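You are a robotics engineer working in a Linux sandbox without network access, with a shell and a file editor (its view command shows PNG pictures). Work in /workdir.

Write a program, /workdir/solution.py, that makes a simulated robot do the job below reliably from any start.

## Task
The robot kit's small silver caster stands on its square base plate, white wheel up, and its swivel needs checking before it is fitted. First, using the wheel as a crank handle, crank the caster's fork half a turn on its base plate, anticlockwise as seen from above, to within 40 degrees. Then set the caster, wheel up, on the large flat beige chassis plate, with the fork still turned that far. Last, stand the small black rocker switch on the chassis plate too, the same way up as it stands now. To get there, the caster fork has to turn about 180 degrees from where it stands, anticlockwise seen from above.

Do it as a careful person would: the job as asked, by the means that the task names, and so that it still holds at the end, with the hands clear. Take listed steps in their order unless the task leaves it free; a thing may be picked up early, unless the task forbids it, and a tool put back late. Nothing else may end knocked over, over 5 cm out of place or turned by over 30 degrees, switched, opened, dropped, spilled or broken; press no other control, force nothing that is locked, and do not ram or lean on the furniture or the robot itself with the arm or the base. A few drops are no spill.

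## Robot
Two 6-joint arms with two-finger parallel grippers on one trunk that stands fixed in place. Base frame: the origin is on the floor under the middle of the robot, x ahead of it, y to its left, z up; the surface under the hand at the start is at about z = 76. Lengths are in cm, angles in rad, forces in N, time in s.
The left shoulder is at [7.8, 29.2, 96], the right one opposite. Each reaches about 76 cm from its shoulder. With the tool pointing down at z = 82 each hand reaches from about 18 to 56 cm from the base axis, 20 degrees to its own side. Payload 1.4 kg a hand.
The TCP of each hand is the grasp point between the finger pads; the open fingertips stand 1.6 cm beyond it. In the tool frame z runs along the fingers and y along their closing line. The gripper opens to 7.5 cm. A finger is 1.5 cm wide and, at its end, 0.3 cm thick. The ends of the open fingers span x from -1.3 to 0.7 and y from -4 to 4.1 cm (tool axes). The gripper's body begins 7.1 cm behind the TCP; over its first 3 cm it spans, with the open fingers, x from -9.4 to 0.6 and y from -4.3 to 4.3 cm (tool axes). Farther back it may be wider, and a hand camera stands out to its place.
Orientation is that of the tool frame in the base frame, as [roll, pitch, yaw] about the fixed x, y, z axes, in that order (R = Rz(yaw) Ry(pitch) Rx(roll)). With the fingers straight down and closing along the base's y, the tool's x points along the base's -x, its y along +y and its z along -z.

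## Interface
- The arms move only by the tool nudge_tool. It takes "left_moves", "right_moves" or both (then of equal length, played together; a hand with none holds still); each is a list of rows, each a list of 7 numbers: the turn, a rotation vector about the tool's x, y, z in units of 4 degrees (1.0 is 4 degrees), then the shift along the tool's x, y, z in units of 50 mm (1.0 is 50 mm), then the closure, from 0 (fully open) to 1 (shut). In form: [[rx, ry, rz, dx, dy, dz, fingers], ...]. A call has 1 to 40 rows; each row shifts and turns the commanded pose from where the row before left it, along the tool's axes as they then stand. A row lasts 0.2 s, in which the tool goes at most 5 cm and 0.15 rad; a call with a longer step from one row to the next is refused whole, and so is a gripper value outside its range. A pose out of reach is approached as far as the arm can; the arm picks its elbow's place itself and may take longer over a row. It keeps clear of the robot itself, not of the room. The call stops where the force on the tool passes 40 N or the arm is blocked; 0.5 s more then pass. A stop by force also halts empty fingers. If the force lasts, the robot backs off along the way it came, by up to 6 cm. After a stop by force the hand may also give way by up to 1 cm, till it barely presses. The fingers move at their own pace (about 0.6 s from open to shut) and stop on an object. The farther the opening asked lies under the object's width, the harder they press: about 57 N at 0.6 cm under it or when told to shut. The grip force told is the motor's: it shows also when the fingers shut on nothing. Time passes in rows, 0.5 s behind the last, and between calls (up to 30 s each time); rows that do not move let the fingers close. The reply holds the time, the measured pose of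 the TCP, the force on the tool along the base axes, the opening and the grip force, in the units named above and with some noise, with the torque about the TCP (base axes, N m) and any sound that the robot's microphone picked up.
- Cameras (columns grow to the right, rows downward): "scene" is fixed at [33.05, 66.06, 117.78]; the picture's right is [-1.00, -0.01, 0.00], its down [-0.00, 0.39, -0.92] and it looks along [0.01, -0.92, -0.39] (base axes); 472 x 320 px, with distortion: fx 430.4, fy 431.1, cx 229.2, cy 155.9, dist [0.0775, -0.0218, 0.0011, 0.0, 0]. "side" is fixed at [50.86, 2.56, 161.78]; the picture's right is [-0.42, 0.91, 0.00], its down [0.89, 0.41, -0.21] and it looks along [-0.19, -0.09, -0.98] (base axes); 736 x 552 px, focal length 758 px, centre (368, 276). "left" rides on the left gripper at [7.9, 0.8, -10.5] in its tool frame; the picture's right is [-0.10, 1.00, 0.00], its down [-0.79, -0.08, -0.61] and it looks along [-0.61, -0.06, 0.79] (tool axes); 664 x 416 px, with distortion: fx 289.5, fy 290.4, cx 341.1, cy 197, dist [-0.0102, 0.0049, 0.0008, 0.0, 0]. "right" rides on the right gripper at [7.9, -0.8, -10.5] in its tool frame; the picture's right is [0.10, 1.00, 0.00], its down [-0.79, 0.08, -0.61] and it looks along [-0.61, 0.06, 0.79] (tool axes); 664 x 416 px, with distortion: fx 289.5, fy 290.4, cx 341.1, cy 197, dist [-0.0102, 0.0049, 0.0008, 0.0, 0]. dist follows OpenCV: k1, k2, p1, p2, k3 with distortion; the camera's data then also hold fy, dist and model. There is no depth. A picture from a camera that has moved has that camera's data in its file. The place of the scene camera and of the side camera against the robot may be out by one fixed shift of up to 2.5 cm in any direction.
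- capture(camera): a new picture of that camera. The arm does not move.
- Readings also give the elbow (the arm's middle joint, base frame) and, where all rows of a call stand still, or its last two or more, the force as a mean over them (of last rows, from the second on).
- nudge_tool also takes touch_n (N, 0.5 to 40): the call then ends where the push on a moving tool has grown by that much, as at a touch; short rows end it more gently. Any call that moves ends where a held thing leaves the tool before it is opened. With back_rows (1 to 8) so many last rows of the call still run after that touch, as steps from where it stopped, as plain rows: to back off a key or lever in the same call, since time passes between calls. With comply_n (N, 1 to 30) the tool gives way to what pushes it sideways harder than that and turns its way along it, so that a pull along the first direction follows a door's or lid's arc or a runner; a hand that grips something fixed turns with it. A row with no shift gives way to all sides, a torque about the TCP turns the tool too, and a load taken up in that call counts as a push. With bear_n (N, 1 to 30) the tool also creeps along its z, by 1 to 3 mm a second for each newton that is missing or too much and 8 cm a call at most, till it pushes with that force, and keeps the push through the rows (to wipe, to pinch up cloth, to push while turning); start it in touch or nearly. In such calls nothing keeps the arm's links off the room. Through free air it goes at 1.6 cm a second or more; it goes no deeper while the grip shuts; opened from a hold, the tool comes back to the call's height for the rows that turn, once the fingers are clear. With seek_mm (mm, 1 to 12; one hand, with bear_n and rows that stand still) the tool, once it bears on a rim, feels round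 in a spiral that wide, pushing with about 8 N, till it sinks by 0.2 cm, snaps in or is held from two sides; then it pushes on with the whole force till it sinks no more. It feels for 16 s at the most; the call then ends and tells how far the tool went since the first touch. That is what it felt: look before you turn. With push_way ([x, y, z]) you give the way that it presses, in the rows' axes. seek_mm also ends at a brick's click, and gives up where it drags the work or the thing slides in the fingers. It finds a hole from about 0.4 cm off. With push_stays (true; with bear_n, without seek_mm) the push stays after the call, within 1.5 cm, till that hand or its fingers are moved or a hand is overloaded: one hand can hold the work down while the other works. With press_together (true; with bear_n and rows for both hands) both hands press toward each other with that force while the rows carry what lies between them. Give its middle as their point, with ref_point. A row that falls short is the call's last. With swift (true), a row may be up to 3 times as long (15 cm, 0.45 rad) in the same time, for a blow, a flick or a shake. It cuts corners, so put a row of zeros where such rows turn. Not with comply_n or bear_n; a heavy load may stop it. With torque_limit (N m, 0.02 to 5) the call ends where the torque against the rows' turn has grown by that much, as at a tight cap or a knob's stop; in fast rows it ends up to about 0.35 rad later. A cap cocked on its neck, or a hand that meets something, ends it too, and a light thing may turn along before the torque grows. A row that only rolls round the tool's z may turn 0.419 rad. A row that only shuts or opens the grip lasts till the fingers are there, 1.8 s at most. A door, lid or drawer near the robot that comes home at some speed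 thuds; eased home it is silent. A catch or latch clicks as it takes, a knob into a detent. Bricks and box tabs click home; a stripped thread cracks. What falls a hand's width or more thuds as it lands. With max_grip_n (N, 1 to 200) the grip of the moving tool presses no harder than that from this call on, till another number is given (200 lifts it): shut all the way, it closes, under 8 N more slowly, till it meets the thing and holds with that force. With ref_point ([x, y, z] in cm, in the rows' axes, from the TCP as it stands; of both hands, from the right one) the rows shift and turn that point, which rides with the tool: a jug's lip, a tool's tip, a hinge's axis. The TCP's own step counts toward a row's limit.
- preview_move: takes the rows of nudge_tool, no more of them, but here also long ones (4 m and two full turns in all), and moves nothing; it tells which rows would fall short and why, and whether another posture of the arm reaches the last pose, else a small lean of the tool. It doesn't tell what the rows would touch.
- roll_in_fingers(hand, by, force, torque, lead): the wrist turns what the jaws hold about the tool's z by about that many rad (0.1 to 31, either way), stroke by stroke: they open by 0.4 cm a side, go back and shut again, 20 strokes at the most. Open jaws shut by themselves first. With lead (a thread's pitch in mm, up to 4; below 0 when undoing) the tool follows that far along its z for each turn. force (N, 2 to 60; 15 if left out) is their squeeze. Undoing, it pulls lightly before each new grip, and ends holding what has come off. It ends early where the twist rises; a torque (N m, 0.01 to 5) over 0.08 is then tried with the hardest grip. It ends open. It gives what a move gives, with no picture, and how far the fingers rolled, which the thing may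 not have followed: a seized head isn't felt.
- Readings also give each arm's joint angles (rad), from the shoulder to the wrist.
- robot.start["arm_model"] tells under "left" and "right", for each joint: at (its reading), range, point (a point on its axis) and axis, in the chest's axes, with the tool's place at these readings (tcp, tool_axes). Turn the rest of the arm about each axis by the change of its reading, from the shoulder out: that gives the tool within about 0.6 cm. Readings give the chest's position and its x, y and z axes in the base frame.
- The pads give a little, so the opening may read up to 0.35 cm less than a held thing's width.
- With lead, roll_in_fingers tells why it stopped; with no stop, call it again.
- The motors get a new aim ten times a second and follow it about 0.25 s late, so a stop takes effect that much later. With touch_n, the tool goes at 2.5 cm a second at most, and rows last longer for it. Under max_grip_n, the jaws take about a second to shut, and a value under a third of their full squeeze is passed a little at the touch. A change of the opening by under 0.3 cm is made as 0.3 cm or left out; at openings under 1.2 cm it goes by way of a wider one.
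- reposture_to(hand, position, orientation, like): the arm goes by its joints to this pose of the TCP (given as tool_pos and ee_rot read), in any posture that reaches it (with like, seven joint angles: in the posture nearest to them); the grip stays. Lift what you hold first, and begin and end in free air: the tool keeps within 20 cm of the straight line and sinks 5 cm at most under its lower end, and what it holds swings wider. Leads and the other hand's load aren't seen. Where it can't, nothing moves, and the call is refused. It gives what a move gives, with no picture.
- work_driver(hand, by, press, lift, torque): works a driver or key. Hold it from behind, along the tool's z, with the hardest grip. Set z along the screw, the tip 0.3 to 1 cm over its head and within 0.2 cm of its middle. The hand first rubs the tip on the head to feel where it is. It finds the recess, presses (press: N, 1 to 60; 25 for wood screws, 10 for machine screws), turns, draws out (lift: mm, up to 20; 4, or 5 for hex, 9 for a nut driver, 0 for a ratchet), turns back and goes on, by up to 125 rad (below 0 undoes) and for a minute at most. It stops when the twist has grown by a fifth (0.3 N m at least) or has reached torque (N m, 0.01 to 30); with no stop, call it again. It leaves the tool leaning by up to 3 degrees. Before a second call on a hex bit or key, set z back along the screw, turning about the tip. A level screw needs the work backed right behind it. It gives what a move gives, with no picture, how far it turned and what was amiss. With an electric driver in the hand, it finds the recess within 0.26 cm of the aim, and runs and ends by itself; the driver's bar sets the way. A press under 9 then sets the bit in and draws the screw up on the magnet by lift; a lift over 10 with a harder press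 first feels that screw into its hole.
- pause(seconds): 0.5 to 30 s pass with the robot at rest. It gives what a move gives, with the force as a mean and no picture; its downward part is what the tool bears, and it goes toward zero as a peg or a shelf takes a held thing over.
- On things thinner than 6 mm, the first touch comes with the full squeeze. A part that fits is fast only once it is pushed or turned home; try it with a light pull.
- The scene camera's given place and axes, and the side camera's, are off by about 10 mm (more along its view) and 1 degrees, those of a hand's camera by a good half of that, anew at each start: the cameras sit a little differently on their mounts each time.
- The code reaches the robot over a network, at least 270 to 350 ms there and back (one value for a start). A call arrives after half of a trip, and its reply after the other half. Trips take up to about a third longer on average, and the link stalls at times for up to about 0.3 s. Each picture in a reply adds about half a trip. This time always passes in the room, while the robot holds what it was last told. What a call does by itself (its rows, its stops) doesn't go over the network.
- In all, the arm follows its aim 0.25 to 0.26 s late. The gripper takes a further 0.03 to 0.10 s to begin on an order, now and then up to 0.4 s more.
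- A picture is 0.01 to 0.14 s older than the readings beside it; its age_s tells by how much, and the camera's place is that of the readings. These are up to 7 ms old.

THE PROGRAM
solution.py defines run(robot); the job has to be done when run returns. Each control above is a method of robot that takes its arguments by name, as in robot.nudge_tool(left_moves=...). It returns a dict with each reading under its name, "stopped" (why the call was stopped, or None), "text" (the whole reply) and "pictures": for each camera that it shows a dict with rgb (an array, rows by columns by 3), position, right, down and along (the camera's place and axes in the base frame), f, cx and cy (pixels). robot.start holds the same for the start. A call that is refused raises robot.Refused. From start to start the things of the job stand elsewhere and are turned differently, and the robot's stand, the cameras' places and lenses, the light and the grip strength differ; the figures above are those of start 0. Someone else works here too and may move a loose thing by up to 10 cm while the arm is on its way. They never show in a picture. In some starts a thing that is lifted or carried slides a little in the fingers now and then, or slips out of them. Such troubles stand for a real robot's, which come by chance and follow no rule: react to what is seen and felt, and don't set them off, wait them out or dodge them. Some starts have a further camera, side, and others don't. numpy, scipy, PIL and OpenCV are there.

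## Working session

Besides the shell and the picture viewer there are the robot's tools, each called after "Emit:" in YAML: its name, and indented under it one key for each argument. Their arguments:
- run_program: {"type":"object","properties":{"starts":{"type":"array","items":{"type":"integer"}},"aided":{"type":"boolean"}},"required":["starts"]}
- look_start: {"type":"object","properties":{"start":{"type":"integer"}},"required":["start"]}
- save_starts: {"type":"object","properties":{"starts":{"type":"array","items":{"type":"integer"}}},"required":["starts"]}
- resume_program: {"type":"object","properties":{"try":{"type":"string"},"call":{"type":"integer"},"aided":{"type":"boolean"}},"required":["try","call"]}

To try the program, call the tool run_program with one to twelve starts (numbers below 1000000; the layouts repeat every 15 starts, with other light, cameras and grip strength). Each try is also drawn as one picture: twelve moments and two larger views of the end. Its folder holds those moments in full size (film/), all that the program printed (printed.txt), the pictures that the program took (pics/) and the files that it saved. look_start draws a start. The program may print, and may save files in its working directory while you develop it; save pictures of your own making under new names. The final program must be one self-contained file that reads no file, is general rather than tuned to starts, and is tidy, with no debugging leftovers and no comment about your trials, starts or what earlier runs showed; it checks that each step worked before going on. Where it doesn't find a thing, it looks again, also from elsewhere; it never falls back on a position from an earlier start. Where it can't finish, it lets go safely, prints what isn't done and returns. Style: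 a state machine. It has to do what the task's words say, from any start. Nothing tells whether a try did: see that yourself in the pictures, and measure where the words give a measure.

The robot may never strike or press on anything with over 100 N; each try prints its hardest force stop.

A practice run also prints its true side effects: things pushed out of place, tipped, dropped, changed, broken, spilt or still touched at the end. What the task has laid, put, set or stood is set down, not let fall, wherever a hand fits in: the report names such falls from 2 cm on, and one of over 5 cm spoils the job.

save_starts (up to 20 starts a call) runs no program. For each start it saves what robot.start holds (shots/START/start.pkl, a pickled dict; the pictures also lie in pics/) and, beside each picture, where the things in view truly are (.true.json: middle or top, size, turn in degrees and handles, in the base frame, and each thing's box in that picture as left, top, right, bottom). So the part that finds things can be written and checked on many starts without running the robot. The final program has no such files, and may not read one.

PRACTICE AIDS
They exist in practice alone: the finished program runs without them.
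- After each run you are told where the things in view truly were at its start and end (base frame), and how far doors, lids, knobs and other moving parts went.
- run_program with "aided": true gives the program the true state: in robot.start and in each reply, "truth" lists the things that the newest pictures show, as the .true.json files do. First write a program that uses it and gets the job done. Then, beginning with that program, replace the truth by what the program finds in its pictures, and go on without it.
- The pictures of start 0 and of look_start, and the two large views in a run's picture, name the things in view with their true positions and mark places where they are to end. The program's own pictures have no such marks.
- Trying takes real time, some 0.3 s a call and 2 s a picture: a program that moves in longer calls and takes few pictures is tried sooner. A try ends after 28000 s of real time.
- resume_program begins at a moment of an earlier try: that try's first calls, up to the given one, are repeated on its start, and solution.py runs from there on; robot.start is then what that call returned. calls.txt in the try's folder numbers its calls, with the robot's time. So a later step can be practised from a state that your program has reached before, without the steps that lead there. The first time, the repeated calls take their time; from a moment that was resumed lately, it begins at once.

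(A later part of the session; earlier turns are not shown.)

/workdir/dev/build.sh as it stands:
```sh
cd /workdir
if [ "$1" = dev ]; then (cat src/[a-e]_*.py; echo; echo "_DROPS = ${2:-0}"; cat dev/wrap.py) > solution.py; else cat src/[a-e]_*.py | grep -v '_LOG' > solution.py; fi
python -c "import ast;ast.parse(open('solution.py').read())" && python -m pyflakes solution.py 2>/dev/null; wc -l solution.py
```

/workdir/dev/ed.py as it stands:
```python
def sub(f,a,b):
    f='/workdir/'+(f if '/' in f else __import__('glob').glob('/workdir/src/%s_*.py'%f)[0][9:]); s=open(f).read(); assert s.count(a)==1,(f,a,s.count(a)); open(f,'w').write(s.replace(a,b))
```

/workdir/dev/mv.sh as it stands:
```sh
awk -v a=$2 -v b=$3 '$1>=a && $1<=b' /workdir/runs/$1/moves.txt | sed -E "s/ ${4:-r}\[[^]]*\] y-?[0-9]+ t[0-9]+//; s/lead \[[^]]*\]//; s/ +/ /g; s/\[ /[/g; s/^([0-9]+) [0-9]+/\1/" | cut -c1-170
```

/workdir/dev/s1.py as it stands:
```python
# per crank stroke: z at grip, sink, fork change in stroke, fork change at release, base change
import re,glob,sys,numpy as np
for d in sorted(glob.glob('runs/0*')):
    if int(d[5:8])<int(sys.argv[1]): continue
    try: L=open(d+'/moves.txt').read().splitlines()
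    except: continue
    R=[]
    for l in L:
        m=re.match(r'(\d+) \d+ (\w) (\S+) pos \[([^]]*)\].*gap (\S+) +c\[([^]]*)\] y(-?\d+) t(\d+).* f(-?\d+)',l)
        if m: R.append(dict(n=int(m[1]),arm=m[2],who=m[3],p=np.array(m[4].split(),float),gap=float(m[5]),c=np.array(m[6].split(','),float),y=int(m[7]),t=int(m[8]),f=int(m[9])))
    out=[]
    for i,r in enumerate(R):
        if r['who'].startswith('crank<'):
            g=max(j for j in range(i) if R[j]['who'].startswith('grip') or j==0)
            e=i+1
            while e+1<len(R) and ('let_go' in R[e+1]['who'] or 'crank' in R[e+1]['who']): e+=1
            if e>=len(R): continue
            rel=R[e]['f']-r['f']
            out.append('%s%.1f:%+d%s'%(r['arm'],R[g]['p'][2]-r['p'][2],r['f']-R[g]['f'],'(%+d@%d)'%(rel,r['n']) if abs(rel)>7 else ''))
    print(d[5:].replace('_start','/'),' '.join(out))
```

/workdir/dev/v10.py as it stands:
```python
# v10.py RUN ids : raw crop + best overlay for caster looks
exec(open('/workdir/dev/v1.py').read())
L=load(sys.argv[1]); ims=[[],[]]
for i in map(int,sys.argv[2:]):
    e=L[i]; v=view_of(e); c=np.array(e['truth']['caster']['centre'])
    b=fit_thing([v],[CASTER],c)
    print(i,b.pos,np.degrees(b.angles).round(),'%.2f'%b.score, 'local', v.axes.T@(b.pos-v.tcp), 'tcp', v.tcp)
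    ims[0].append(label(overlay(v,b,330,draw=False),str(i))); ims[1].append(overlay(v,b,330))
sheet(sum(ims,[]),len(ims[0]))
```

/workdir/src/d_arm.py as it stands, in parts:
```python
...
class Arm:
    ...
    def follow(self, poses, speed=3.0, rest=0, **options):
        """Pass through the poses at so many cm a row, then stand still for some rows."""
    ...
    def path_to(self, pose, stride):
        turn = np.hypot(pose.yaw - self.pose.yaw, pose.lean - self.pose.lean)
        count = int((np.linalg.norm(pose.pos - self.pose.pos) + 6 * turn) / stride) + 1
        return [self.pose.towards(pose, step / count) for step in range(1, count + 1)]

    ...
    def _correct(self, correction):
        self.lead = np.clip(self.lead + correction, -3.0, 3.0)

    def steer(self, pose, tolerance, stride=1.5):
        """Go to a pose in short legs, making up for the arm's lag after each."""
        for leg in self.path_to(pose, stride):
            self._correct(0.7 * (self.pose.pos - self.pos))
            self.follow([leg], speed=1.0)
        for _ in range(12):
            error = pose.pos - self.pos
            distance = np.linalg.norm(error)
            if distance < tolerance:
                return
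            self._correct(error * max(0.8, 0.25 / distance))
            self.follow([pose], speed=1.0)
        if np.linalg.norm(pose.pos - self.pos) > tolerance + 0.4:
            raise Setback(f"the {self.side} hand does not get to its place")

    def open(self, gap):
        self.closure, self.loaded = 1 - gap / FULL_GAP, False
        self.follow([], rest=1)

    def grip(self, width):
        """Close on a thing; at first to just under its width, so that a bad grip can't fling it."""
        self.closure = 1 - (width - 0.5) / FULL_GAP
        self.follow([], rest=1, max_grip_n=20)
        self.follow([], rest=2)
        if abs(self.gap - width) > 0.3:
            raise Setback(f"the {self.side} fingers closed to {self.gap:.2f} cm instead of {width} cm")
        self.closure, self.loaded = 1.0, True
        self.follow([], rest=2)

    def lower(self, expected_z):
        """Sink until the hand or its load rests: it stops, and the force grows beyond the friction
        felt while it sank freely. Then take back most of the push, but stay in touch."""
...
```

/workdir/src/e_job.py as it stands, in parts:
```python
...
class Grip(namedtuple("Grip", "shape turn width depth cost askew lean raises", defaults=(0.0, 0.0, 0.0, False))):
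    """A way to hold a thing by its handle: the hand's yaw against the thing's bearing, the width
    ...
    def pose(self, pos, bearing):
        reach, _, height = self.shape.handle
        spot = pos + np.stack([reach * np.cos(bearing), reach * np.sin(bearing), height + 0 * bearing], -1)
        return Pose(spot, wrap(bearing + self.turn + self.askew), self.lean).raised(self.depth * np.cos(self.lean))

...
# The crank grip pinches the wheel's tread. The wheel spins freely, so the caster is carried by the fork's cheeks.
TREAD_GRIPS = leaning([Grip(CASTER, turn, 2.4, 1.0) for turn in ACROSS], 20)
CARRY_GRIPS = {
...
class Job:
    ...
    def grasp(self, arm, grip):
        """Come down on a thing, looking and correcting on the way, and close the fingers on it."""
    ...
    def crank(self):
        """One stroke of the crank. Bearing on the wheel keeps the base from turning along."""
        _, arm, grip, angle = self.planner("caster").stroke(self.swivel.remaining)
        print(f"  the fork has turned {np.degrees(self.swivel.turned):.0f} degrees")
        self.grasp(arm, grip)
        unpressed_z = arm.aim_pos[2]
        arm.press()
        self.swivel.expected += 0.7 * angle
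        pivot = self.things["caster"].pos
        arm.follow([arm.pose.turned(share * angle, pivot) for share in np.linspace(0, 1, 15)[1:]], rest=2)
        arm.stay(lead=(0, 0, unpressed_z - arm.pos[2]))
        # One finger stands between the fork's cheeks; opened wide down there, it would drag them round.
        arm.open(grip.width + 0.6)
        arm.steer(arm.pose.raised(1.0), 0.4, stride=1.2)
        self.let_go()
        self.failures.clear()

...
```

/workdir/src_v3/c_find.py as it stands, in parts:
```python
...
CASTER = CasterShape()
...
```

```bash
cd /workdir && sh dev/mv.sh 018_start97 71 76; sh dev/mv.sh 018_start97 91 116 | cut -c1-135;  sh dev/mv.sh 018_start97 167 191 | cut -c1-135; python dev/v10.py 018_start97 9 13 16 19 >/dev/null; grep -o "skew \[.*" runs/018_start97/log.txt
```

```text
71 l steer<grasp pos [54.25 14.26 81.26] err [0.17 -0.18 0.36] rot [-0.1 -0.7 0.1] F [-7.7 1.6 1.2] gap 4.51 c[53.9, 13.3, 76.1] y-16 t0 f47 
72 l steer<grasp pos [54.22 14.41 80.18] err [0.1 -0.05 0.13] rot [0.1 -0.5 0.1] F [0.3 -0.9 1.2] gap 4.51 c[53.9, 13.3, 76.1] y-16 t0 f47 
73 l steer<grasp pos [54.13 14.42 79.13] err [-0.04 -0.05 -0.07] rot [0.2 -0.5 0. ] F [2.1 -1.4 1.3] gap 4.51 c[53.9, 13.3, 76.1] y-16 t0 f47 
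74 l grip<grasp pos [54.07 14.42 78.97] err [-0.1 -0.05 -0.23] rot [0.2 -0.4 0.1] F [-1.47 0.11 0.45] gap 2.11 c[53.4, 13.4, 76.1] y-18 t0 f96 
75 l grip<grasp pos [54.07 14.42 78.97] err [-0.1 -0.05 -0.23] rot [0.2 -0.4 0.1] F [-4.66 0.97 0.44] gap 1.81 c[53.3, 13.5, 76.1] y-16 t0 f98 
76 l get_clear<run pos [54.08 14.43 78.96] err [-0.09 -0.04 -0.24] rot [0.2 -0.4 0.1] F [-4.59 1.04 0.35] gap 1.81 c[53.3, 13.5, 76.1] y-16 t0 f98 
91 l steer<grasp pos [52.76 14.1 81.4 ] err [0.1 -0. 0.16] rot [0.1 0.3 0.1] F [2.1 -1. 0.6] gap 4.71 c[53.3, 13.5, 76.1] y-16 t0 f98 
92 l steer<grasp pos [52.46 13.98 80.42] err [-0.07 -0.02 -0.02] rot [0.2 0.6 0.3] F [5.5 -1.1 -0.5] gap 4.71 c[53.3, 13.5, 76.1] y-16 
93 l steer<grasp pos [52.42 13.78 79.89] err [0.01 -0.13 0.26] rot [0.1 0.4 0.4] F [9.4 -2.6 0.4] gap 4.71 c[53.3, 13.5, 76.1] y-16 t0 
94 l steer<grasp pos [52.21 13.92 79.44] err [-0.2 0.01 -0.19] rot [0.2 0.7 0.3] F [-0.4 0.8 0. ] gap 4.71 c[53.3, 13.5, 76.1] y-16 t0 
95 l steer<grasp pos [52.22 13.9 79.54] err [-0.19 -0.01 -0.09] rot [0.2 0.7 0.2] F [-2.3 0.7 0. ] gap 4.71 c[53.3, 13.5, 76.1] y-16 t0
96 l steer<grasp pos [52.84 13.77 80.34] err [0.43 -0.14 0.71] rot [-0.2 -0.3 0.2] F [-4.7 1.4 0.4] gap 4.71 c[53.3, 13.5, 76.1] y-16 t
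97 l steer<grasp pos [52.35 13.97 79.4 ] err [-0.06 0.06 -0.23] rot [0.1 0.5 0.3] F [6.4 -1.7 -0.2] gap 4.71 c[53.3, 13.5, 76.1] y-16 t
98 l steer<grasp pos [52.32 13.91 79.49] err [-0.09 0. -0.14] rot [0.1 0.5 0.1] F [-4.3 1.3 -1.4] gap 4.71 c[53.3, 13.5, 76.1] y-16 t0 
99 l steer<grasp pos [52.56 13.89 79.96] err [0.15 -0.02 0.33] rot [-0. 0.2 0.2] F [-4.8 1.3 0.1] gap 4.71 c[53.3, 13.5, 76.1] y-16 t0 
100 l steer<grasp pos [52.67 13.8 79.95] err [0.26 -0.11 0.32] rot [-0.1 -0.1 0.1] F [6.8 -2.9 0.8] gap 4.71 c[53.3, 13.5, 76.1] y-16 t
101 l steer<grasp pos [52.19 14.04 79.14] err [-0.22 0.13 -0.49] rot [0.2 0.8 0.1] F [8.1 -3.3 -1.1] gap 4.71 c[53.3, 13.5, 76.1] y-16 
102 l steer<grasp pos [52.28 13.94 79.5 ] err [-0.13 0.03 -0.13] rot [0.1 0.6 0.1] F [-3. 2.4 -1.4] gap 4.71 c[53.3, 13.5, 76.1] y-16 t
103 l steer<grasp pos [52.75 13.78 80.18] err [0.34 -0.13 0.55] rot [-0.2 -0.1 0.1] F [-4.4 1.1 -0.8] gap 4.71 c[53.3, 13.5, 76.1] y-16
104 l steer<grasp pos [52.14 14. 79.2 ] err [-0.27 0.09 -0.43] rot [0.3 0.8 0.1] F [6.5 -2.8 -1. ] gap 4.71 c[53.3, 13.5, 76.1] y-16 t0
105 l steer<grasp pos [52.57 13.81 79.94] err [0.16 -0.1 0.31] rot [-0.1 0.1 0.1] F [-4.6 2.2 0. ] gap 4.71 c[53.3, 13.5, 76.1] y-16 t0
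106 l grip<grasp pos [52.81 13.82 80.09] err [0.4 -0.09 0.46] rot [-0.1 -0.3 0. ] F [1.9 -0.44 0.25] gap 2.38 c[53.8, 13.3, 76.1] y-16 
107 l grip<grasp pos [52.81 13.82 80.09] err [0.4 -0.09 0.46] rot [-0.1 -0.3 0. ] F [5.32 -1.98 1.36] gap 2.38 c[53.8, 13.3, 76.1] y-16
108 l grip<grasp pos [52.81 13.82 80.09] err [0.4 -0.09 0.46] rot [-0.1 -0.3 0. ] F [4.89 -2.14 1.31] gap 2.38 c[53.8, 13.3, 76.1] y-16
109 l press<crank pos [52.84 13.81 79.57] err [0.43 -0.1 1.14] rot [-0.3 -0.7 0.1] F [7.24 -2.84 3.99] gap 2.41 c[53.8, 13.3, 76.1] y-1
110 l press<crank pos [52.83 13.83 79.53] err [0.42 -0.08 1.5 ] rot [-0.3 -0.7 0.1] F [2.42 -0.76 4.12] gap 2.41 c[53.8, 13.3, 76.1] y-
111 l press<crank pos [52.85 13.85 79.46] err [0.44 -0.06 1.83] rot [-0.3 -0.7 0.1] F [2.41 -0.74 5.57] gap 2.41 c[53.8, 13.3, 76.1] y-
112 l press<crank pos [52.84 13.89 79.37] err [0.43 -0.02 2.14] rot [-0.1 -0.8 0.1] F [-1.76 0.79 6.67] gap 2.42 c[53.8, 13.3, 76.1] y-
113 l crank<run pos [52.39 12.74 79.33] err [0.08 -0.03 2.1 ] rot [-0.3 -0.7 -0.3] F [-8.59 3.2 5.43] gap 2.41 c[53.8, 13.3, 76.1] y-16
114 l stay<crank pos [52.68 12.78 81.19] err [0.29 0.04 1.86] rot [-0.2 -1.1 -0.2] F [8.6 -3.8 1.9] gap 0.0 c[53.9, 13.3, 76.1] y-15 t0
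115 l get_clear<run pos [52.56 12.83 81.19] err [-0.12 0.05 0. ] rot [0.1 0.3 0.1] F [4.4 -1.76 1.08] gap 0.0 c[53.9, 13.3, 76.1] y-15 
116 l get_clear<run pos [52.58 12.82 81.21] err [0.02 -0.01 0.02] rot [-0.1 -0. -0. ] F [-4.47 1.64 -0.56] gap 0.0 c[53.9, 13.3, 76.1] 
167 l steer<grasp pos [54.52 10.97 81.56] err [0.08 -0.02 0.06] rot [-0.5 -0.2 0. ] F [-7.5 3. 0.6] gap 4.77 c[54.5, 13.0, 76.1] y-20 t
168 l steer<grasp pos [54.83 10.99 81.01] err [0.23 -0.01 0.36] rot [-0.4 -0.8 0.2] F [0.5 -0.5 1.6] gap 4.77 c[54.5, 13.0, 76.1] y-20 
169 l steer<grasp pos [54.96 10.97 79.84] err [0.2 -0.04 0.03] rot [-0.5 -0.9 0.1] F [1.1 -1.8 2. ] gap 4.77 c[54.5, 13.0, 76.1] y-20 t
170 l steer<grasp pos [54.48 11.13 79.07] err [-0.28 0.12 -0.74] rot [-0.2 -0.1 0.1] F [4.8 -2.9 -0.2] gap 4.77 c[54.5, 13.0, 76.1] y-2
171 l steer<grasp pos [54.5 11.13 79.45] err [-0.26 0.12 -0.36] rot [-0.2 0. 0.1] F [-6.4 2.3 -1.6] gap 4.77 c[54.5, 13.0, 76.1] y-20 t
172 l steer<grasp pos [55.07 10.86 80.39] err [0.31 -0.15 0.58] rot [-0.5 -0.9 0.1] F [-6.1 1.5 -0.3] gap 4.77 c[54.5, 13.0, 76.1] y-20
173 l steer<grasp pos [54.6 11.04 79.4 ] err [-0.16 0.03 -0.41] rot [-0.3 -0.1 0.1] F [2.4 -1.8 -0.7] gap 4.77 c[54.5, 13.0, 76.1] y-20
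174 l steer<grasp pos [54.53 11.11 79.44] err [-0.23 0.1 -0.37] rot [-0.2 0.1 0.1] F [-4.8 0.8 -0.5] gap 4.77 c[54.5, 13.0, 76.1] y-20 
175 l steer<grasp pos [54.98 10.92 80.46] err [0.22 -0.09 0.65] rot [-0.5 -0.7 0.1] F [-7.4 2.8 0.5] gap 4.77 c[54.5, 13.0, 76.1] y-20 
176 l steer<grasp pos [54.97 10.96 80.1 ] err [0.21 -0.05 0.29] rot [-0.4 -0.7 0.2] F [3.1 -1.1 0.8] gap 4.77 c[54.5, 13.0, 76.1] y-20 
177 l steer<grasp pos [54.51 11.09 79.26] err [-0.25 0.08 -0.55] rot [-0.2 -0. 0.1] F [3.2 -2.2 0.4] gap 4.77 c[54.5, 13.0, 76.1] y-20 
178 l steer<grasp pos [54.5 11.18 79.38] err [-0.26 0.17 -0.43] rot [-0.1 0.1 0.2] F [-2.6 1.3 -1.3] gap 4.77 c[54.5, 13.0, 76.1] y-20 
179 l steer<grasp pos [55.26 10.89 80.61] err [0.5 -0.12 0.8 ] rot [-0.6 -1.2 0.1] F [-7.3 2.8 0.1] gap 4.77 c[54.5, 13.0, 76.1] y-20 t
180 l steer<grasp pos [54.45 11.16 79.06] err [-0.31 0.15 -0.75] rot [-0.1 0.3 0.2] F [9.7 -3.7 -0.1] gap 4.77 c[54.5, 13.0, 76.1] y-20
181 l steer<grasp pos [54.7 10.97 79.94] err [-0.06 -0.04 0.13] rot [-0.2 -0.1 0. ] F [-4.7 2.6 -0.5] gap 4.77 c[54.5, 13.0, 76.1] y-20
182 l grip<grasp pos [54.77 10.96 80.21] err [0.01 -0.05 0.4 ] rot [-0.2 -0.2 0. ] F [-0.5 0.04 0.22] gap 2.39 c[54.5, 13.2, 76.1] y-20
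183 l grip<grasp pos [54.77 10.96 80.21] err [0.01 -0.05 0.4 ] rot [-0.2 -0.2 0. ] F [1.16 -0.57 0.44] gap 2.39 c[54.5, 13.2, 76.1] y-2
184 l grip<grasp pos [54.77 10.96 80.21] err [0.01 -0.05 0.4 ] rot [-0.2 -0.2 0. ] F [1.44 -0.38 0.89] gap 2.39 c[54.5, 13.2, 76.1] y-2
185 l press<crank pos [55.07 10.81 80.12] err [0.31 -0.2 1.51] rot [-0.5 -0.8 0. ] F [-0.09 0.07 3.42] gap 2.39 c[54.8, 13.1, 76.1] y-2
186 l press<crank pos [55.11 10.86 79.95] err [0.35 -0.15 1.74] rot [-0.5 -0.9 0.1] F [-3.09 1.37 3.77] gap 2.39 c[54.8, 13.1, 76.1] y-
187 l press<crank pos [55.29 10.8 79.6 ] err [0.53 -0.21 1.79] rot [-0.6 -1.3 0.1] F [2.31 -0.8 4.24] gap 2.39 c[54.8, 13.1, 76.1] y-25
188 l press<crank pos [55.37 10.88 79.51] err [0.61 -0.13 2.1 ] rot [-0.6 -1.4 0.2] F [4.5 -1.99 6.26] gap 2.41 c[54.8, 13.1, 76.1] y-2
189 l crank<run pos [54.47 11.08 79.52] err [0.51 -0.31 2.11] rot [-0.7 -1.1 0.6] F [5.43 -2.44 5.79] gap 2.41 c[54.8, 13.1, 76.1] y-25
190 l stay<crank pos [54.97 10.85 81.67] err [0.5 -0.23 2.15] rot [-1. -1.9 0.1] F [-1.1 0.1 -0.7] gap 0.0 c[54.8, 13.0, 76.1] y-25 t0 
191 l get_clear<run pos [54.97 10.85 81.67] err [0. 0. 0.] rot [0. -0. 0.] F [-0.58 0.4 0.35] gap 0.0 c[54.8, 13.0, 76.1] y-25 t0 f198 
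skew [ 4.9  0.1 -2.4] [-2.3 -0.3  2.2]
```

View /workdir/v/s.png

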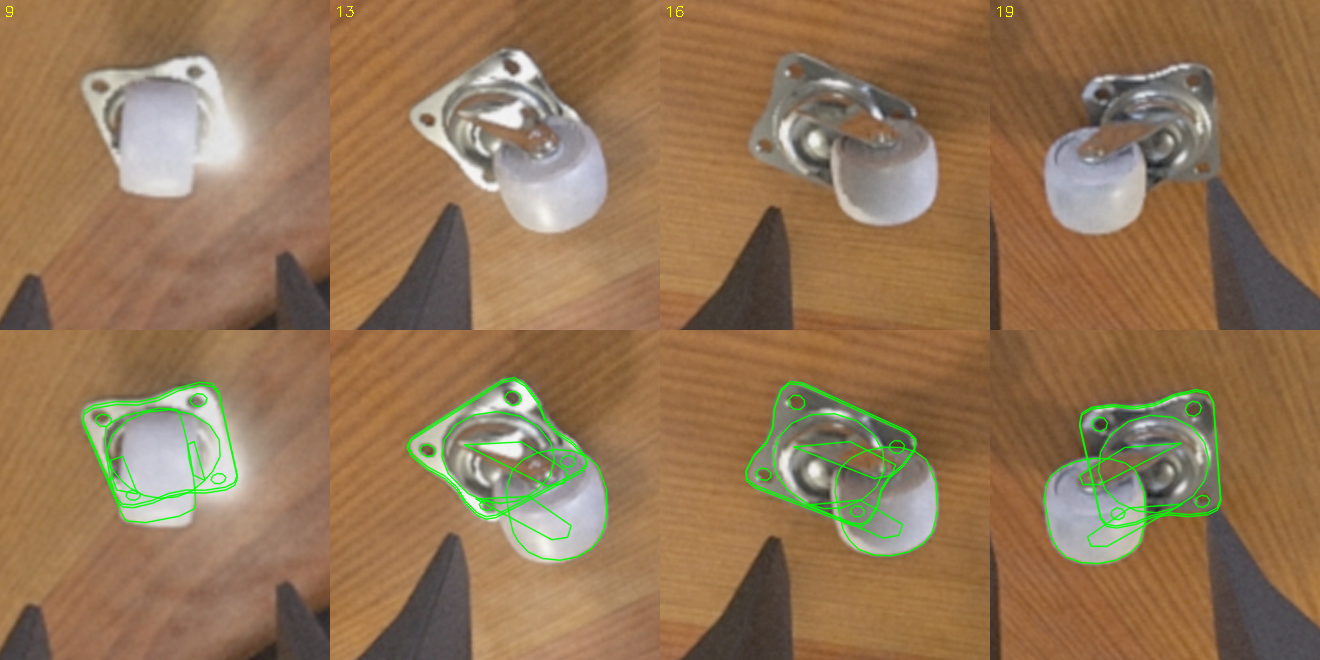

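```bash
cd /workdir && awk '$1>=167 && $1<=183' runs/018_start97/moves.txt | cut -c1-112; awk '$1>=91 && $1<=106' runs/018_start97/moves.txt | cut -c1-112; sed -n '176,179p' runs/018_start97/calls.txt | cut -c1-400
```

```text
167 281 l steer<grasp pos [54.52 10.97 81.56] err [ 0.08 -0.02  0.06] lead [ 0.14  0.16 -0.38] rot [-0.5 -0.2  0
168 282 l steer<grasp pos [54.83 10.99 81.01] err [ 0.23 -0.01  0.36] lead [ 0.08  0.17 -0.43] rot [-0.4 -0.8  0
169 284 l steer<grasp pos [54.96 10.97 79.84] err [ 0.2  -0.04  0.03] lead [-0.08  0.18 -0.68] rot [-0.5 -0.9  0
170 285 l steer<grasp pos [54.48 11.13 79.07] err [-0.28  0.12 -0.74] lead [-0.32  0.23 -0.72] rot [-0.2 -0.1  0
171 286 l steer<grasp pos [54.5  11.13 79.45] err [-0.26  0.12 -0.36] lead [-0.1   0.13 -0.13] rot [-0.2  0.   0
172 287 l steer<grasp pos [55.07 10.86 80.39] err [ 0.31 -0.15  0.58] lead [0.1  0.03 0.16] rot [-0.5 -0.9  0.1]
173 288 l steer<grasp pos [54.6  11.04 79.4 ] err [-0.16  0.03 -0.41] lead [-0.15  0.15 -0.31] rot [-0.3 -0.1  0
174 289 l steer<grasp pos [54.53 11.11 79.44] err [-0.23  0.1  -0.37] lead [-0.02  0.13  0.02] rot [-0.2  0.1  0
175 290 l steer<grasp pos [54.98 10.92 80.46] err [ 0.22 -0.09  0.65] lead [0.16 0.05 0.31] rot [-0.5 -0.7  0.1]
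176 292 l steer<grasp pos [54.97 10.96 80.1 ] err [ 0.21 -0.05  0.29] lead [-0.02  0.12 -0.21] rot [-0.4 -0.7  0
177 293 l steer<grasp pos [54.51 11.09 79.26] err [-0.25  0.08 -0.55] lead [-0.19  0.16 -0.45] rot [-0.2 -0.   0
178 294 l steer<grasp pos [54.5  11.18 79.38] err [-0.26  0.17 -0.43] lead [ 0.01  0.1  -0.01] rot [-0.1  0.1  0
179 295 l steer<grasp pos [55.26 10.89 80.61] err [ 0.5  -0.12  0.8 ] lead [ 0.21 -0.04  0.33] rot [-0.6 -1.2  0
180 296 l steer<grasp pos [54.45 11.16 79.06] err [-0.31  0.15 -0.75] lead [-0.19  0.05 -0.31] rot [-0.1  0.3  0
181 297 l steer<grasp pos [54.7  10.97 79.94] err [-0.06 -0.04  0.13] lead [ 0.05 -0.07  0.29] rot [-0.2 -0.1  0
182 299 l grip<grasp pos [54.77 10.96 80.21] err [ 0.01 -0.05  0.4 ] lead [ 0.05 -0.07  0.29] rot [-0.2 -0.2  0.
183 301 l grip<grasp pos [54.77 10.96 80.21] err [ 0.01 -0.05  0.4 ] lead [ 0.05 -0.07  0.29] rot [-0.2 -0.2  0.
91 170 l steer<grasp pos [52.76 14.1  81.4 ] err [ 0.1  -0.    0.16] lead [-0.04 -0.33  0.49] rot [0.1 0.3 0.1] 
92 171 l steer<grasp pos [52.46 13.98 80.42] err [-0.07 -0.02 -0.02] lead [-0.11 -0.33  0.38] rot [0.2 0.6 0.3] 
93 172 l steer<grasp pos [52.42 13.78 79.89] err [ 0.01 -0.13  0.26] lead [-0.06 -0.31  0.39] rot [0.1 0.4 0.4] 
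94 173 l steer<grasp pos [52.21 13.92 79.44] err [-0.2   0.01 -0.19] lead [-0.07 -0.2   0.17] rot [0.2 0.7 0.3] 
95 174 l steer<grasp pos [52.22 13.9  79.54] err [-0.19 -0.01 -0.09] lead [ 0.11 -0.21  0.34] rot [0.2 0.7 0.2] 
96 175 l steer<grasp pos [52.84 13.77 80.34] err [ 0.43 -0.14  0.71] lead [ 0.33 -0.2   0.45] rot [-0.2 -0.3  0.
97 176 l steer<grasp pos [52.35 13.97 79.4 ] err [-0.06  0.06 -0.23] lead [-0.01 -0.09 -0.11] rot [0.1 0.5 0.3] 
98 178 l steer<grasp pos [52.32 13.91 79.49] err [-0.09  0.   -0.14] lead [ 0.05 -0.16  0.12] rot [0.1 0.5 0.1] 
99 179 l steer<grasp pos [52.56 13.89 79.96] err [ 0.15 -0.02  0.33] lead [ 0.18 -0.16  0.33] rot [-0.   0.2  0.
100 180 l steer<grasp pos [52.67 13.8  79.95] err [ 0.26 -0.11  0.32] lead [ 0.06 -0.15  0.07] rot [-0.1 -0.1  0
101 181 l steer<grasp pos [52.19 14.04 79.14] err [-0.22  0.13 -0.49] lead [-0.15 -0.06 -0.18] rot [0.2 0.8 0.1]
102 182 l steer<grasp pos [52.28 13.94 79.5 ] err [-0.13  0.03 -0.13] lead [ 0.02 -0.17  0.22] rot [0.1 0.6 0.1]
103 183 l steer<grasp pos [52.75 13.78 80.18] err [ 0.34 -0.13  0.55] lead [ 0.2  -0.21  0.4 ] rot [-0.2 -0.1  0
104 184 l steer<grasp pos [52.14 14.   79.2 ] err [-0.27  0.09 -0.43] lead [-0.08 -0.11 -0.04] rot [0.3 0.8 0.1]
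105 185 l steer<grasp pos [52.57 13.81 79.94] err [ 0.16 -0.1   0.31] lead [ 0.14 -0.19  0.31] rot [-0.1  0.1  0
106 187 l grip<grasp pos [52.81 13.82 80.09] err [ 0.4  -0.09  0.46] lead [ 0.14 -0.19  0.31] rot [-0.1 -0.3  0.
176 291.6 s nudge_tool
177 292.7 s nudge_tool
178 293.8 s nudge_tool
179 295.0 s nudge_tool
```

```bash
cd /workdir && cat > dev/s2.py <<'E'
# final approach statistics
import re,glob,sys,numpy as np
np.set_printoptions(precision=2,suppress=True,linewidth=200)
A=[]; P=[]
for d in sorted(glob.glob('runs/0*')):
    if int(d[5:8])<int(sys.argv[1]): continue
    try: L=open(d+'/moves.txt').read().splitlines()
    except: continue
    R=[]
    for l in L:
        m=re.match(r'(\d+) \d+ (\w) (\S+) pos \[([^]]*)\] err \[([^]]*)\] lead \[([^]]*)\]',l)
        if m: R.append(dict(n=int(m[1]),arm=m[2],who=m[3],**{k:np.array(m[i].split(),float) for k,i in (('p',4),('e',5),('l',6))}))
    for i,r in enumerate(R):
        if r['who'].startswith('grip<') and R[i-1]['who'].startswith('steer'):
            w=r['p']-r['e']; j=i-1
            while np.linalg.norm(R[j-1]['p']-R[j-1]['e']-w)<.03: j-=1
            A.append((d[5:],r['n'],i-j,np.linalg.norm(R[j]['e']),np.linalg.norm(R[i-1]['e']),np.linalg.norm(r['e']),R[j]['e'],r['e']))
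            for k in range(j+1,i): P.append((k-j,np.linalg.norm(R[k-1]['e']),np.linalg.norm(R[k]['e']),-(R[k]['e']-R[k-1]['e'])@R[k-1]['e']/(R[k-1]['e']@R[k-1]['e']),np.linalg.norm(R[k]['l']-R[k-1]['l'])))
print(len(A),'calls',np.bincount([a[2] for a in A]))
for k,n in ((3,'arrival'),(4,'last'),(5,'at grip')): print(n,np.percentile([a[k] for a in A],[25,50,75,90,97,100]))
print('arrival mean',np.mean([a[6] for a in A],0),'std',np.std([a[6] for a in A],0),'grip mean',np.mean([a[7] for a in A],0),'std',np.std([a[7] for a in A],0))
P=np.array(P); 
for k in (1,2,3,4): 
    q=P[P[:,0]==k]; print(k,len(q),'gain pct',np.percentile(q[:,3],[10,25,50,75,90]),'new err',np.percentile(q[:,2],[25,50,75,90]))
print([(a[0],a[1],a[2]) for a in A if a[2]>7])
E
python dev/s2.py 14
```

```text
202 calls [  0 134  22   8   9   6   4   7   5   1   1   1   0   4]
arrival [0.08 0.12 0.21 0.3  0.42 0.65]
last [0.07 0.1  0.13 0.16 0.17 0.4 ]
at grip [0.16 0.25 0.33 0.41 0.49 1.1 ]
arrival mean [-0.01 -0.01 -0.01] std [0.11 0.08 0.13] grip mean [-0.01 -0.   -0.09] std [0.16 0.1  0.19]
1 68 gain pct [0.09 0.79 1.25 1.72 2.34] new err [0.15 0.23 0.31 0.4 ]
2 46 gain pct [-0.12 -0.    0.43  0.82  1.35] new err [0.18 0.23 0.35 0.45]
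3 38 gain pct [-0.02  0.09  0.43  1.44  2.36] new err [0.19 0.31 0.45 0.67]
4 29 gain pct [-0.1   0.07  0.35  0.87  1.6 ] new err [0.19 0.27 0.35 0.45]
[('014_start64', 180, 13), ('015_start65', 247, 10), ('016_start69', 47, 8), ('016_start74', 196, 8), ('016_start74', 336, 13), ('016_start74', 371, 11), ('017_start78', 125, 8), ('017_start88', 91, 8), ('018_start106', 126, 8), ('018_start97', 106, 13), ('018_start97', 182, 13), ('018_start97', 366, 9)]
```

```bash
cd /workdir && python - <<'E'
exec(open('dev/ed.py').read())
sub('d','''        for leg in self.path_to(pose, stride):
            self._correct(0.7 * (self.pose.pos - self.pos))
            self.follow([leg], speed=1.0)
        for _ in range(12):
            error = pose.pos - self.pos
            distance = np.linalg.norm(error)
            if distance < tolerance:
                return
            self._correct(error * max(0.8, 0.25 / distance))
            self.follow([pose], speed=1.0)
        if np.linalg.norm(pose.pos - self.pos) > tolerance + 0.4:
''','''        for leg in self.path_to(pose, stride):
            self._correct(0.7 * (self.pose.pos - self.pos))
            self.follow([leg], speed=1.0, rest=1)
        for attempt in range(12):
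            error = pose.pos - self.pos
            distance = np.linalg.norm(error)
            if distance < tolerance + 0.02 * attempt:
                return
            self._correct(error * max(0.5, 0.14 / distance))
            self.follow([pose], speed=1.0, rest=1)
        if np.linalg.norm(pose.pos - self.pos) > tolerance + 0.4:
''')
sub('d','''        """Close on a thing; at first to just under its width, so that a bad grip can't fling it."""''',
'''        """Close on a thing, only to just under its width, so that a bad grip can't fling it."""''')
sub('d','''instead of {width} cm")
        self.closure, self.loaded = 1.0, True
''','''instead of {width} cm")

    def clamp(self):
        """Shut all the way, so that the fingers follow a load that slides, and tell when it is gone."""
        self.closure, self.loaded = 1.0, True
''')
sub('e','''        self.grasp(arm, grip)
        self.hold = self.hold._replace(home=arm.pose)
''','''        self.grasp(arm, grip)
        arm.clamp()
        self.hold = self.hold._replace(home=arm.pose)
''')
sub('e','''Grip(CASTER, turn, 2.4, 1.0)''','''Grip(CASTER, turn, 2.4, 1.1)''')
E
sh dev/build.sh dev 0
```

```text
1371 solution.py
```

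Emit:
run_program:
  starts: [96,97,81,74]
  aided: true

```text
start 96: the program ran to its end; ended at 427 s after 253 calls; force stops 0; side effects: none; picture: runs/019_start96/film.png
truly, at the start (base frame, cm): caster fork middle [46.6, 11.2, 76.7], turned to -0.0 degrees (shut 0.0, open 360.0); caster middle [46.6, 11.1, 76.1], turned 35.0 degrees; chassis plate middle [47.3, -11.9, 76.1], turned 83.0 degrees; rocker switch middle [47.1, 5.7, 76.7], turned -70.0 degrees; caster wheel middle [46.1, 12.5, 78.0], turned to 0.0 degrees (shut 0.0, open 360.0); rocker middle [47.1, 5.7, 77.5], turned to 11.0 degrees (shut 11.0, open -11.0); wire offcut middle [63.8, -8.2, 77.5], turned -104.0 degrees; wire offcut middle [65.0, -8.5, 77.5], turned -92.0 degrees; steel parts dish middle [65.0, -8.5, 78.1], turned -90.0 degrees; wire offcut middle [66.2, -8.8, 77.5], turned -80.0 degrees; soldering tile middle [66.5, -26.5, 76.3], turned -88.0 degrees; sprung contact middle [65.0, 16.2, 78.9], slid to 0.0 (shut 0.0, open 0.3); cross screwdriver middle [70.0, 4.5, 77.5], turned -4.0 degrees; test key middle [65.6, 10.6, 78.3], slid to -0.0 (shut 0.0, open 0.3); solder reel middle [67.2, -37.6, 77.3], turned -90.0 degrees; pliers middle [46.8, -51.8, 76.8], turned -20.0 degrees
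truly, at the end (base frame, cm): caster fork middle [47.0, -13.3, 77.0], turned to 180.8 degrees (shut 0.0, open 360.0); caster middle [47.0, -13.2, 76.4], turned 24.0 degrees; chassis plate middle [47.1, -11.8, 76.1], turned 83.0 degrees; rocker switch middle [48.0, -6.3, 77.0], turned -52.0 degrees; pliers middle [46.8, -51.8, 76.8], turned -20.0 degrees; sponge middle [41.0, -66.0, 77.6]; caster wheel middle [47.2, -14.7, 78.4], turned to 677.0 degrees (shut 0.0, open 360.0); solder reel middle [67.2, -37.6, 77.3], turned -90.0 degrees; kitchen scale tare button middle [50.4, -70.5, 77.9], slid to -0.0 (shut 0.0, open 0.2); kitchen scale middle [59.0, -65.0, 76.9], turned -90.0 degrees; rocker middle [48.0, -6.3, 77.8], turned to 11.0 degrees (shut 11.0, open -11.0); soldering tile middle [66.5, -26.5, 76.3], turned -88.0 degrees; ribbon end middle [67.8, 28.7, 76.3], turned to -0.0 degrees (shut 0.0, open 75.0); ribbon end middle [67.7, 27.2, 76.3], turned to -0.0 degrees (shut 0.0, open 75.0); sprung contact middle [65.0, 16.2, 78.9], slid to 0.0 (shut 0.0, open 0.3); ribbon span middle [70.6, 29.1, 76.4], turned to -0.7 degrees (shut 0.0, open 75.0)
truly, parts that move: caster fork turns from 0 (shut) to 360 (open) degrees: -0 at the start, -1.1 to 183.9 on the way, 180.8 at the end; caster wheel turns from 0 (shut) to 360 (open) degrees: 0 at the start, -0.5 to 677.2 on the way, 677 at the end; rocker turns from 11 (shut) to -11 (open) degrees: 11 at the start, 11 to 11 on the way, 11 at the end; sprung contact slides from 0 (shut) to 3 (open) mm: 0 at the start, 0 to 0 on the way, 0 at the end; test key slides from 0 (shut) to 3 (open) mm: -0 at the start, -0 to -0 on the way, -0 at the end; ribbon end turns from 0 (shut) to 75 (open) degrees: -0 at the start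, -0 to -0 on the way, -0 at the end; ribbon end turns from 0 (shut) to 75 (open) degrees: -0 at the start, -0 to -0 on the way, -0 at the end; ribbon span turns from 0 (shut) to 75 (open) degrees: -0.8 at the start, -0.8 to -0.7 on the way, -0.7 at the end
SURVEY MAKE_ROOM (l5) CRANK -1 (l0) CRANK 54 (l0) CRANK 116 (l0) CASTER (r15) SWITCH (l25) CHECK Done: the fork is turned by 182 degrees; both parts stand on the plate. cpu 27

start 97: the program ran to its end; ended at 581 s after 336 calls; force stops 0; side effects: none; picture: runs/019_start97/film.png
truly, at the start (base frame, cm): caster fork middle [60.4, 20.9, 76.7], turned to -0.0 degrees (shut 0.0, open 360.0); caster middle [60.5, 20.8, 76.1], turned 44.0 degrees; chassis plate middle [48.8, -21.4, 76.1], turned -122.0 degrees; rocker switch middle [41.9, 12.7, 76.7], turned 50.0 degrees; rocker middle [41.9, 12.7, 77.5], turned to 11.0 degrees (shut 11.0, open -11.0); steel parts dish middle [70.0, -8.5, 78.1], turned -90.0 degrees; red lead middle [69.7, 55.8, 77.1]; battery holder middle [70.3, 56.3, 76.7], turned -90.0 degrees; AA battery middle [70.3, 50.5, 76.7], turned 0.0 degrees; AA battery middle [70.3, 49.1, 76.7], turned 0.0 degrees; AA battery middle [70.3, 47.7, 76.7], turned 0.0 degrees; AA battery middle [70.3, 46.2, 76.7], turned 0.0 degrees; caster wheel middle [59.8, 22.1, 78.0], turned to 0.0 degrees (shut 0.0, open 360.0)
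truly, at the end (base frame, cm): caster fork middle [50.1, -19.8, 77.0], turned to 186.4 degrees (shut 0.0, open 360.0); caster middle [50.0, -19.7, 76.4], turned 60.0 degrees; chassis plate middle [48.8, -21.4, 76.1], turned -122.0 degrees; rocker switch middle [46.0, -26.3, 77.0], turned 49.0 degrees; rocker middle [46.0, -26.3, 77.8], turned to 11.0 degrees (shut 11.0, open -11.0); pliers middle [51.8, -51.7, 76.8], turned -20.0 degrees; caster wheel middle [51.1, -20.7, 78.3], turned to -0.4 degrees (shut 0.0, open 360.0); sponge middle [46.0, -66.0, 77.6]; battery lead middle [68.6, 34.8, 76.2]; kitchen scale tare button middle [55.4, -70.5, 77.9], slid to -0.0 (shut 0.0, open 0.2); battery clip middle [69.0, 31.2, 76.3], turned -95.0 degrees; 9 volt battery middle [70.7, 42.3, 76.8], turned -90.0 degrees; AA battery middle [70.3, 46.2, 76.7], turned 0.0 degrees; AA battery middle [70.3, 47.7, 76.7], turned 0.0 degrees; solder reel middle [72.2, -37.6, 77.3], turned -90.0 degrees; barrel plug middle [71.4, 37.5, 76.4], turned -89.0 degrees
truly, parts that move: caster fork turns from 0 (shut) to 360 (open) degrees: -0 at the start, -6.1 to 189.2 on the way, 186.4 at the end; rocker turns from 11 (shut) to -11 (open) degrees: 11 at the start, 11 to 11 on the way, 11 at the end; caster wheel turns from 0 (shut) to 360 (open) degrees: 0 at the start, -211.6 to 0.9 on the way, -0.4 at the end; test key slides from 0 (shut) to 3 (open) mm: -0 at the start, -0 to -0 on the way, -0 at the end; ribbon end turns from 0 (shut) to 75 (open) degrees: -0 at the start, -0 to -0 on the way, -0 at the end; ribbon end turns from 0 (shut) to 75 (open) degrees: -0 at the start, -0 to -0 on the way, -0 at the end; sprung contact slides from 0 (shut) to 3 (open) mm: 0 at the start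, 0 to 0 on the way, 0 at the end; ribbon end turns from 0 (shut) to 75 (open) degrees: -0 at the start, -0 to -0 on the way, -0 at the end
SURVEY MAKE_ROOM (l25) CRANK -7 (r0) CRANK 49 (r0) CRANK 84 (r0) CRANK 139 (r5) CASTER (r10) SWITCH (l0) SWITCH (r5) CHECK Done: the fork is turned by 181 degrees; both parts stand on the plate. cpu 38

start 81: the program ran to its end; ended at 439 s after 257 calls; force stops 0; side effects: none; picture: runs/019_start81/film.png
truly, at the start (base frame, cm): caster fork middle [46.6, 11.2, 76.7], turned to -0.0 degrees (shut 0.0, open 360.0); caster middle [46.6, 11.1, 76.1], turned 35.0 degrees; chassis plate middle [47.3, -11.9, 76.1], turned 83.0 degrees; rocker switch middle [47.1, 5.7, 76.7], turned -70.0 degrees; caster wheel middle [46.1, 12.5, 78.0], turned to 0.0 degrees (shut 0.0, open 360.0); rocker middle [47.1, 5.7, 77.5], turned to 11.0 degrees (shut 11.0, open -11.0); wire offcut middle [63.8, -8.2, 77.5], turned -104.0 degrees; sprung contact middle [65.0, 16.2, 78.9], slid to 0.0 (shut 0.0, open 0.3); wire offcut middle [65.0, -8.5, 77.5], turned -92.0 degrees; steel parts dish middle [65.0, -8.5, 78.1], turned -90.0 degrees; battery clip middle [64.0, 31.2, 76.3], turned -95.0 degrees; wire offcut middle [66.2, -8.8, 77.5], turned -80.0 degrees; test key middle [65.6, 10.6, 78.3], slid to -0.0 (shut 0.0, open 0.3); battery lead middle [63.6, 34.8, 76.2]; cell tester middle [67.5, 13.2, 77.6], turned -90.0 degrees; ribbon end middle [67.7, 27.2, 76.3], turned to -0.0 degrees (shut 0.0, open 75.0)
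truly, at the end (base frame, cm): caster fork middle [47.2, -13.5, 77.0], turned to 184.7 degrees (shut 0.0, open 360.0); caster middle [47.2, -13.4, 76.4], turned 7.0 degrees; chassis plate middle [47.3, -11.8, 76.1], turned 83.0 degrees; rocker switch middle [47.7, -6.0, 77.0], turned -52.0 degrees; pliers middle [46.8, -51.8, 76.8], turned -20.0 degrees; sponge middle [41.0, -66.0, 77.6]; caster wheel middle [47.0, -14.9, 78.4], turned to 317.8 degrees (shut 0.0, open 360.0); battery clip middle [64.0, 31.2, 76.3], turned -95.0 degrees; kitchen scale tare button middle [50.4, -70.5, 77.9], slid to -0.0 (shut 0.0, open 0.2); solder reel middle [67.2, -37.6, 77.3], turned -90.0 degrees; kitchen scale middle [59.0, -65.0, 76.9], turned -90.0 degrees; rocker middle [47.8, -6.0, 77.8], turned to 11.0 degrees (shut 11.0, open -11.0); soldering tile middle [66.5, -26.5, 76.3], turned -88.0 degrees; ribbon end middle [67.8, 28.7, 76.3], turned to -0.0 degrees (shut 0.0, open 75.0); ribbon end middle [67.7, 27.2, 76.3], turned to -0.0 degrees (shut 0.0, open 75.0); sprung contact middle [65.0, 16.2, 78.9], slid to 0.0 (shut 0.0, open 0.3)
truly, parts that move: caster fork turns from 0 (shut) to 360 (open) degrees: -0 at the start, -3.7 to 185 on the way, 184.7 at the end; caster wheel turns from 0 (shut) to 360 (open) degrees: 0 at the start, 0 to 317.8 on the way, 317.8 at the end; rocker turns from 11 (shut) to -11 (open) degrees: 11 at the start, 11 to 11 on the way, 11 at the end; sprung contact slides from 0 (shut) to 3 (open) mm: 0 at the start, 0 to 0 on the way, 0 at the end; test key slides from 0 (shut) to 3 (open) mm: -0 at the start, -0 to -0 on the way, -0 at the end; ribbon end turns from 0 (shut) to 75 (open) degrees: -0 at the start, -0 to -0 on the way, -0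 at the end; ribbon end turns from 0 (shut) to 75 (open) degrees: -0 at the start, -0 to -0 on the way, -0 at the end; ribbon end turns from 0 (shut) to 75 (open) degrees: -0 at the start, -0 to -0 on the way, -0 at the end
SURVEY MAKE_ROOM (l5) CRANK -3 (l0) CRANK 52 (l0) CRANK 121 (l0) CASTER (r15) SWITCH (l25) ? CHECK Done: the fork is turned by 188 degrees; both parts stand on the plate. cpu 31

start 74: the program ran to its end; ended at 414 s after 244 calls; force stops 0; side effects: none; picture: runs/019_start74/film.png
truly, at the start (base frame, cm): caster fork middle [50.5, 17.7, 76.7], turned to -0.0 degrees (shut 0.0, open 360.0); caster middle [50.5, 17.9, 76.1], turned -171.0 degrees; chassis plate middle [53.7, -14.2, 76.1], turned -24.0 degrees; rocker switch middle [51.4, 4.3, 76.7], turned -173.0 degrees; rocker middle [51.4, 4.3, 77.5], turned to 11.0 degrees (shut 11.0, open -11.0); caster wheel middle [50.3, 16.4, 78.0], turned to 0.0 degrees (shut 0.0, open 360.0)
truly, at the end (base frame, cm): caster fork middle [50.9, -13.6, 77.0], turned to 169.2 degrees (shut 0.0, open 360.0); caster middle [51.0, -13.7, 76.4], turned -110.0 degrees; chassis plate middle [53.9, -14.0, 76.1], turned -23.0 degrees; rocker switch middle [59.7, -16.3, 77.0], turned -173.0 degrees; pliers middle [56.8, -46.8, 76.8], turned -20.0 degrees; sponge middle [51.0, -61.0, 77.6]; caster wheel middle [50.0, -12.6, 78.4], turned to 252.9 degrees (shut 0.0, open 360.0); rocker middle [59.7, -16.3, 77.8], turned to 11.0 degrees (shut 11.0, open -11.0); kitchen scale tare button middle [60.4, -65.5, 77.9], slid to -0.0 (shut 0.0, open 0.2)
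truly, parts that move: caster fork turns from 0 (shut) to 360 (open) degrees: -0 at the start, -0.3 to 181.7 on the way, 169.2 at the end; rocker turns from 11 (shut) to -11 (open) degrees: 11 at the start, 11 to 11 on the way, 11 at the end; caster wheel turns from 0 (shut) to 360 (open) degrees: 0 at the start, -0.6 to 254.4 on the way, 252.9 at the end; sprung contact slides from 0 (shut) to 3 (open) mm: 0 at the start, 0 to 0 on the way, 0 at the end; test key slides from 0 (shut) to 3 (open) mm: -0 at the start, -0 to -0 on the way, -0 at the end; ribbon end turns from 0 (shut) to 75 (open) degrees: -0 at the start, -0 to -0 on the way, -0 at the end; ribbon end turns from 0 (shut) to 75 (open) degrees: -0 at the start, -0 to -0 on the way, -0 at the end; ribbon end turns from 0 (shut) to 75 (open) degrees: -0 at the start, -0 to -0 on the way, -0 at the end
SURVEY CRANK 0 (l5) CRANK 58 (l0) CRANK 105 (l5) CRANK 132 (l5) CASTER (l30) SWITCH (r30) CHECK Done: the fork is turned by 166 degrees; both parts stand on the plate. cpu 27
```

```bash
cd /workdir && python dev/s1.py 18; python dev/s2.py 19
```

```text
018/102 r0.8:+60 r0.5:+63 r0.7:+62
018/104 l0.1:+60 l0.3:+44 l0.5:+36 l0.3:+40
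018/106 l0.2:+60 l0.6:+60 l0.9:+62
018/96 
018/97 l0.2:+46 l0.8:+45(+12@113) l1.2:+38(+35@147) l0.7:-29
018/99 l0.6:+60 l0.5:+57 l0.4:+64
019/74 l0.8:+59 l0.7:+45 l0.7:+37 l0.8:+47
019/81 l0.6:+60 l0.6:+59 l0.7:+58
019/96 l1.2:+55 l0.4:+60 l0.8:+63
019/97 r1.0:+61 r0.8:+36 r0.7:+47 r0.8:+40
26 calls [ 0 19  6  0  1]
arrival [0.08 0.09 0.18 0.3  0.31 0.32]
last [0.08 0.09 0.12 0.18 0.19 0.22]
at grip [0.13 0.18 0.27 0.36 0.4  0.44]
arrival mean [ 0.01 -0.01  0.03] std [0.09 0.06 0.12] grip mean [-0.02 -0.01 -0.11] std [0.12 0.08 0.13]
1 7 gain pct [0.48 0.65 0.85 1.19 1.62] new err [0.12 0.14 0.18 0.2 ]
2 1 gain pct [-0. -0. -0. -0. -0.] new err [0.22 0.22 0.22 0.22]
3 1 gain pct [0.01 0.01 0.01 0.01 0.01] new err [0.22 0.22 0.22 0.22]
Traceback (most recent call last):
  File "/workdir/dev/s2.py", line 24, in <module>
    q=P[P[:,0]==k]; print(k,len(q),'gain pct',np.percentile(q[:,3],[10,25,50,75,90]),'new err',np.percentile(q[:,2],[25,50,75,90]))
                                              ~~~~~~~~~~~~~^^^^^^^^^^^^^^^^^^^^^^^^^
    return _quantile_unchecked(
        a, q, axis, out, overwrite_input, method, keepdims, weights)
    return _ureduce(a,
                    func=_quantile_ureduce_func,
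    ...<5 lines>...
                    overwrite_input=overwrite_input,
                    method=method)
    r = func(a, **kwargs)
    result = _quantile(arr,
                       quantiles=q,
    ...<2 lines>...
                       out=out,
                       weights=wgt)
    slices_having_nans = np.isnan(arr[-1, ...])
                                  ~~~^^^^^^^^^
IndexError: index -1 is out of bounds for axis 0 with size 0
```

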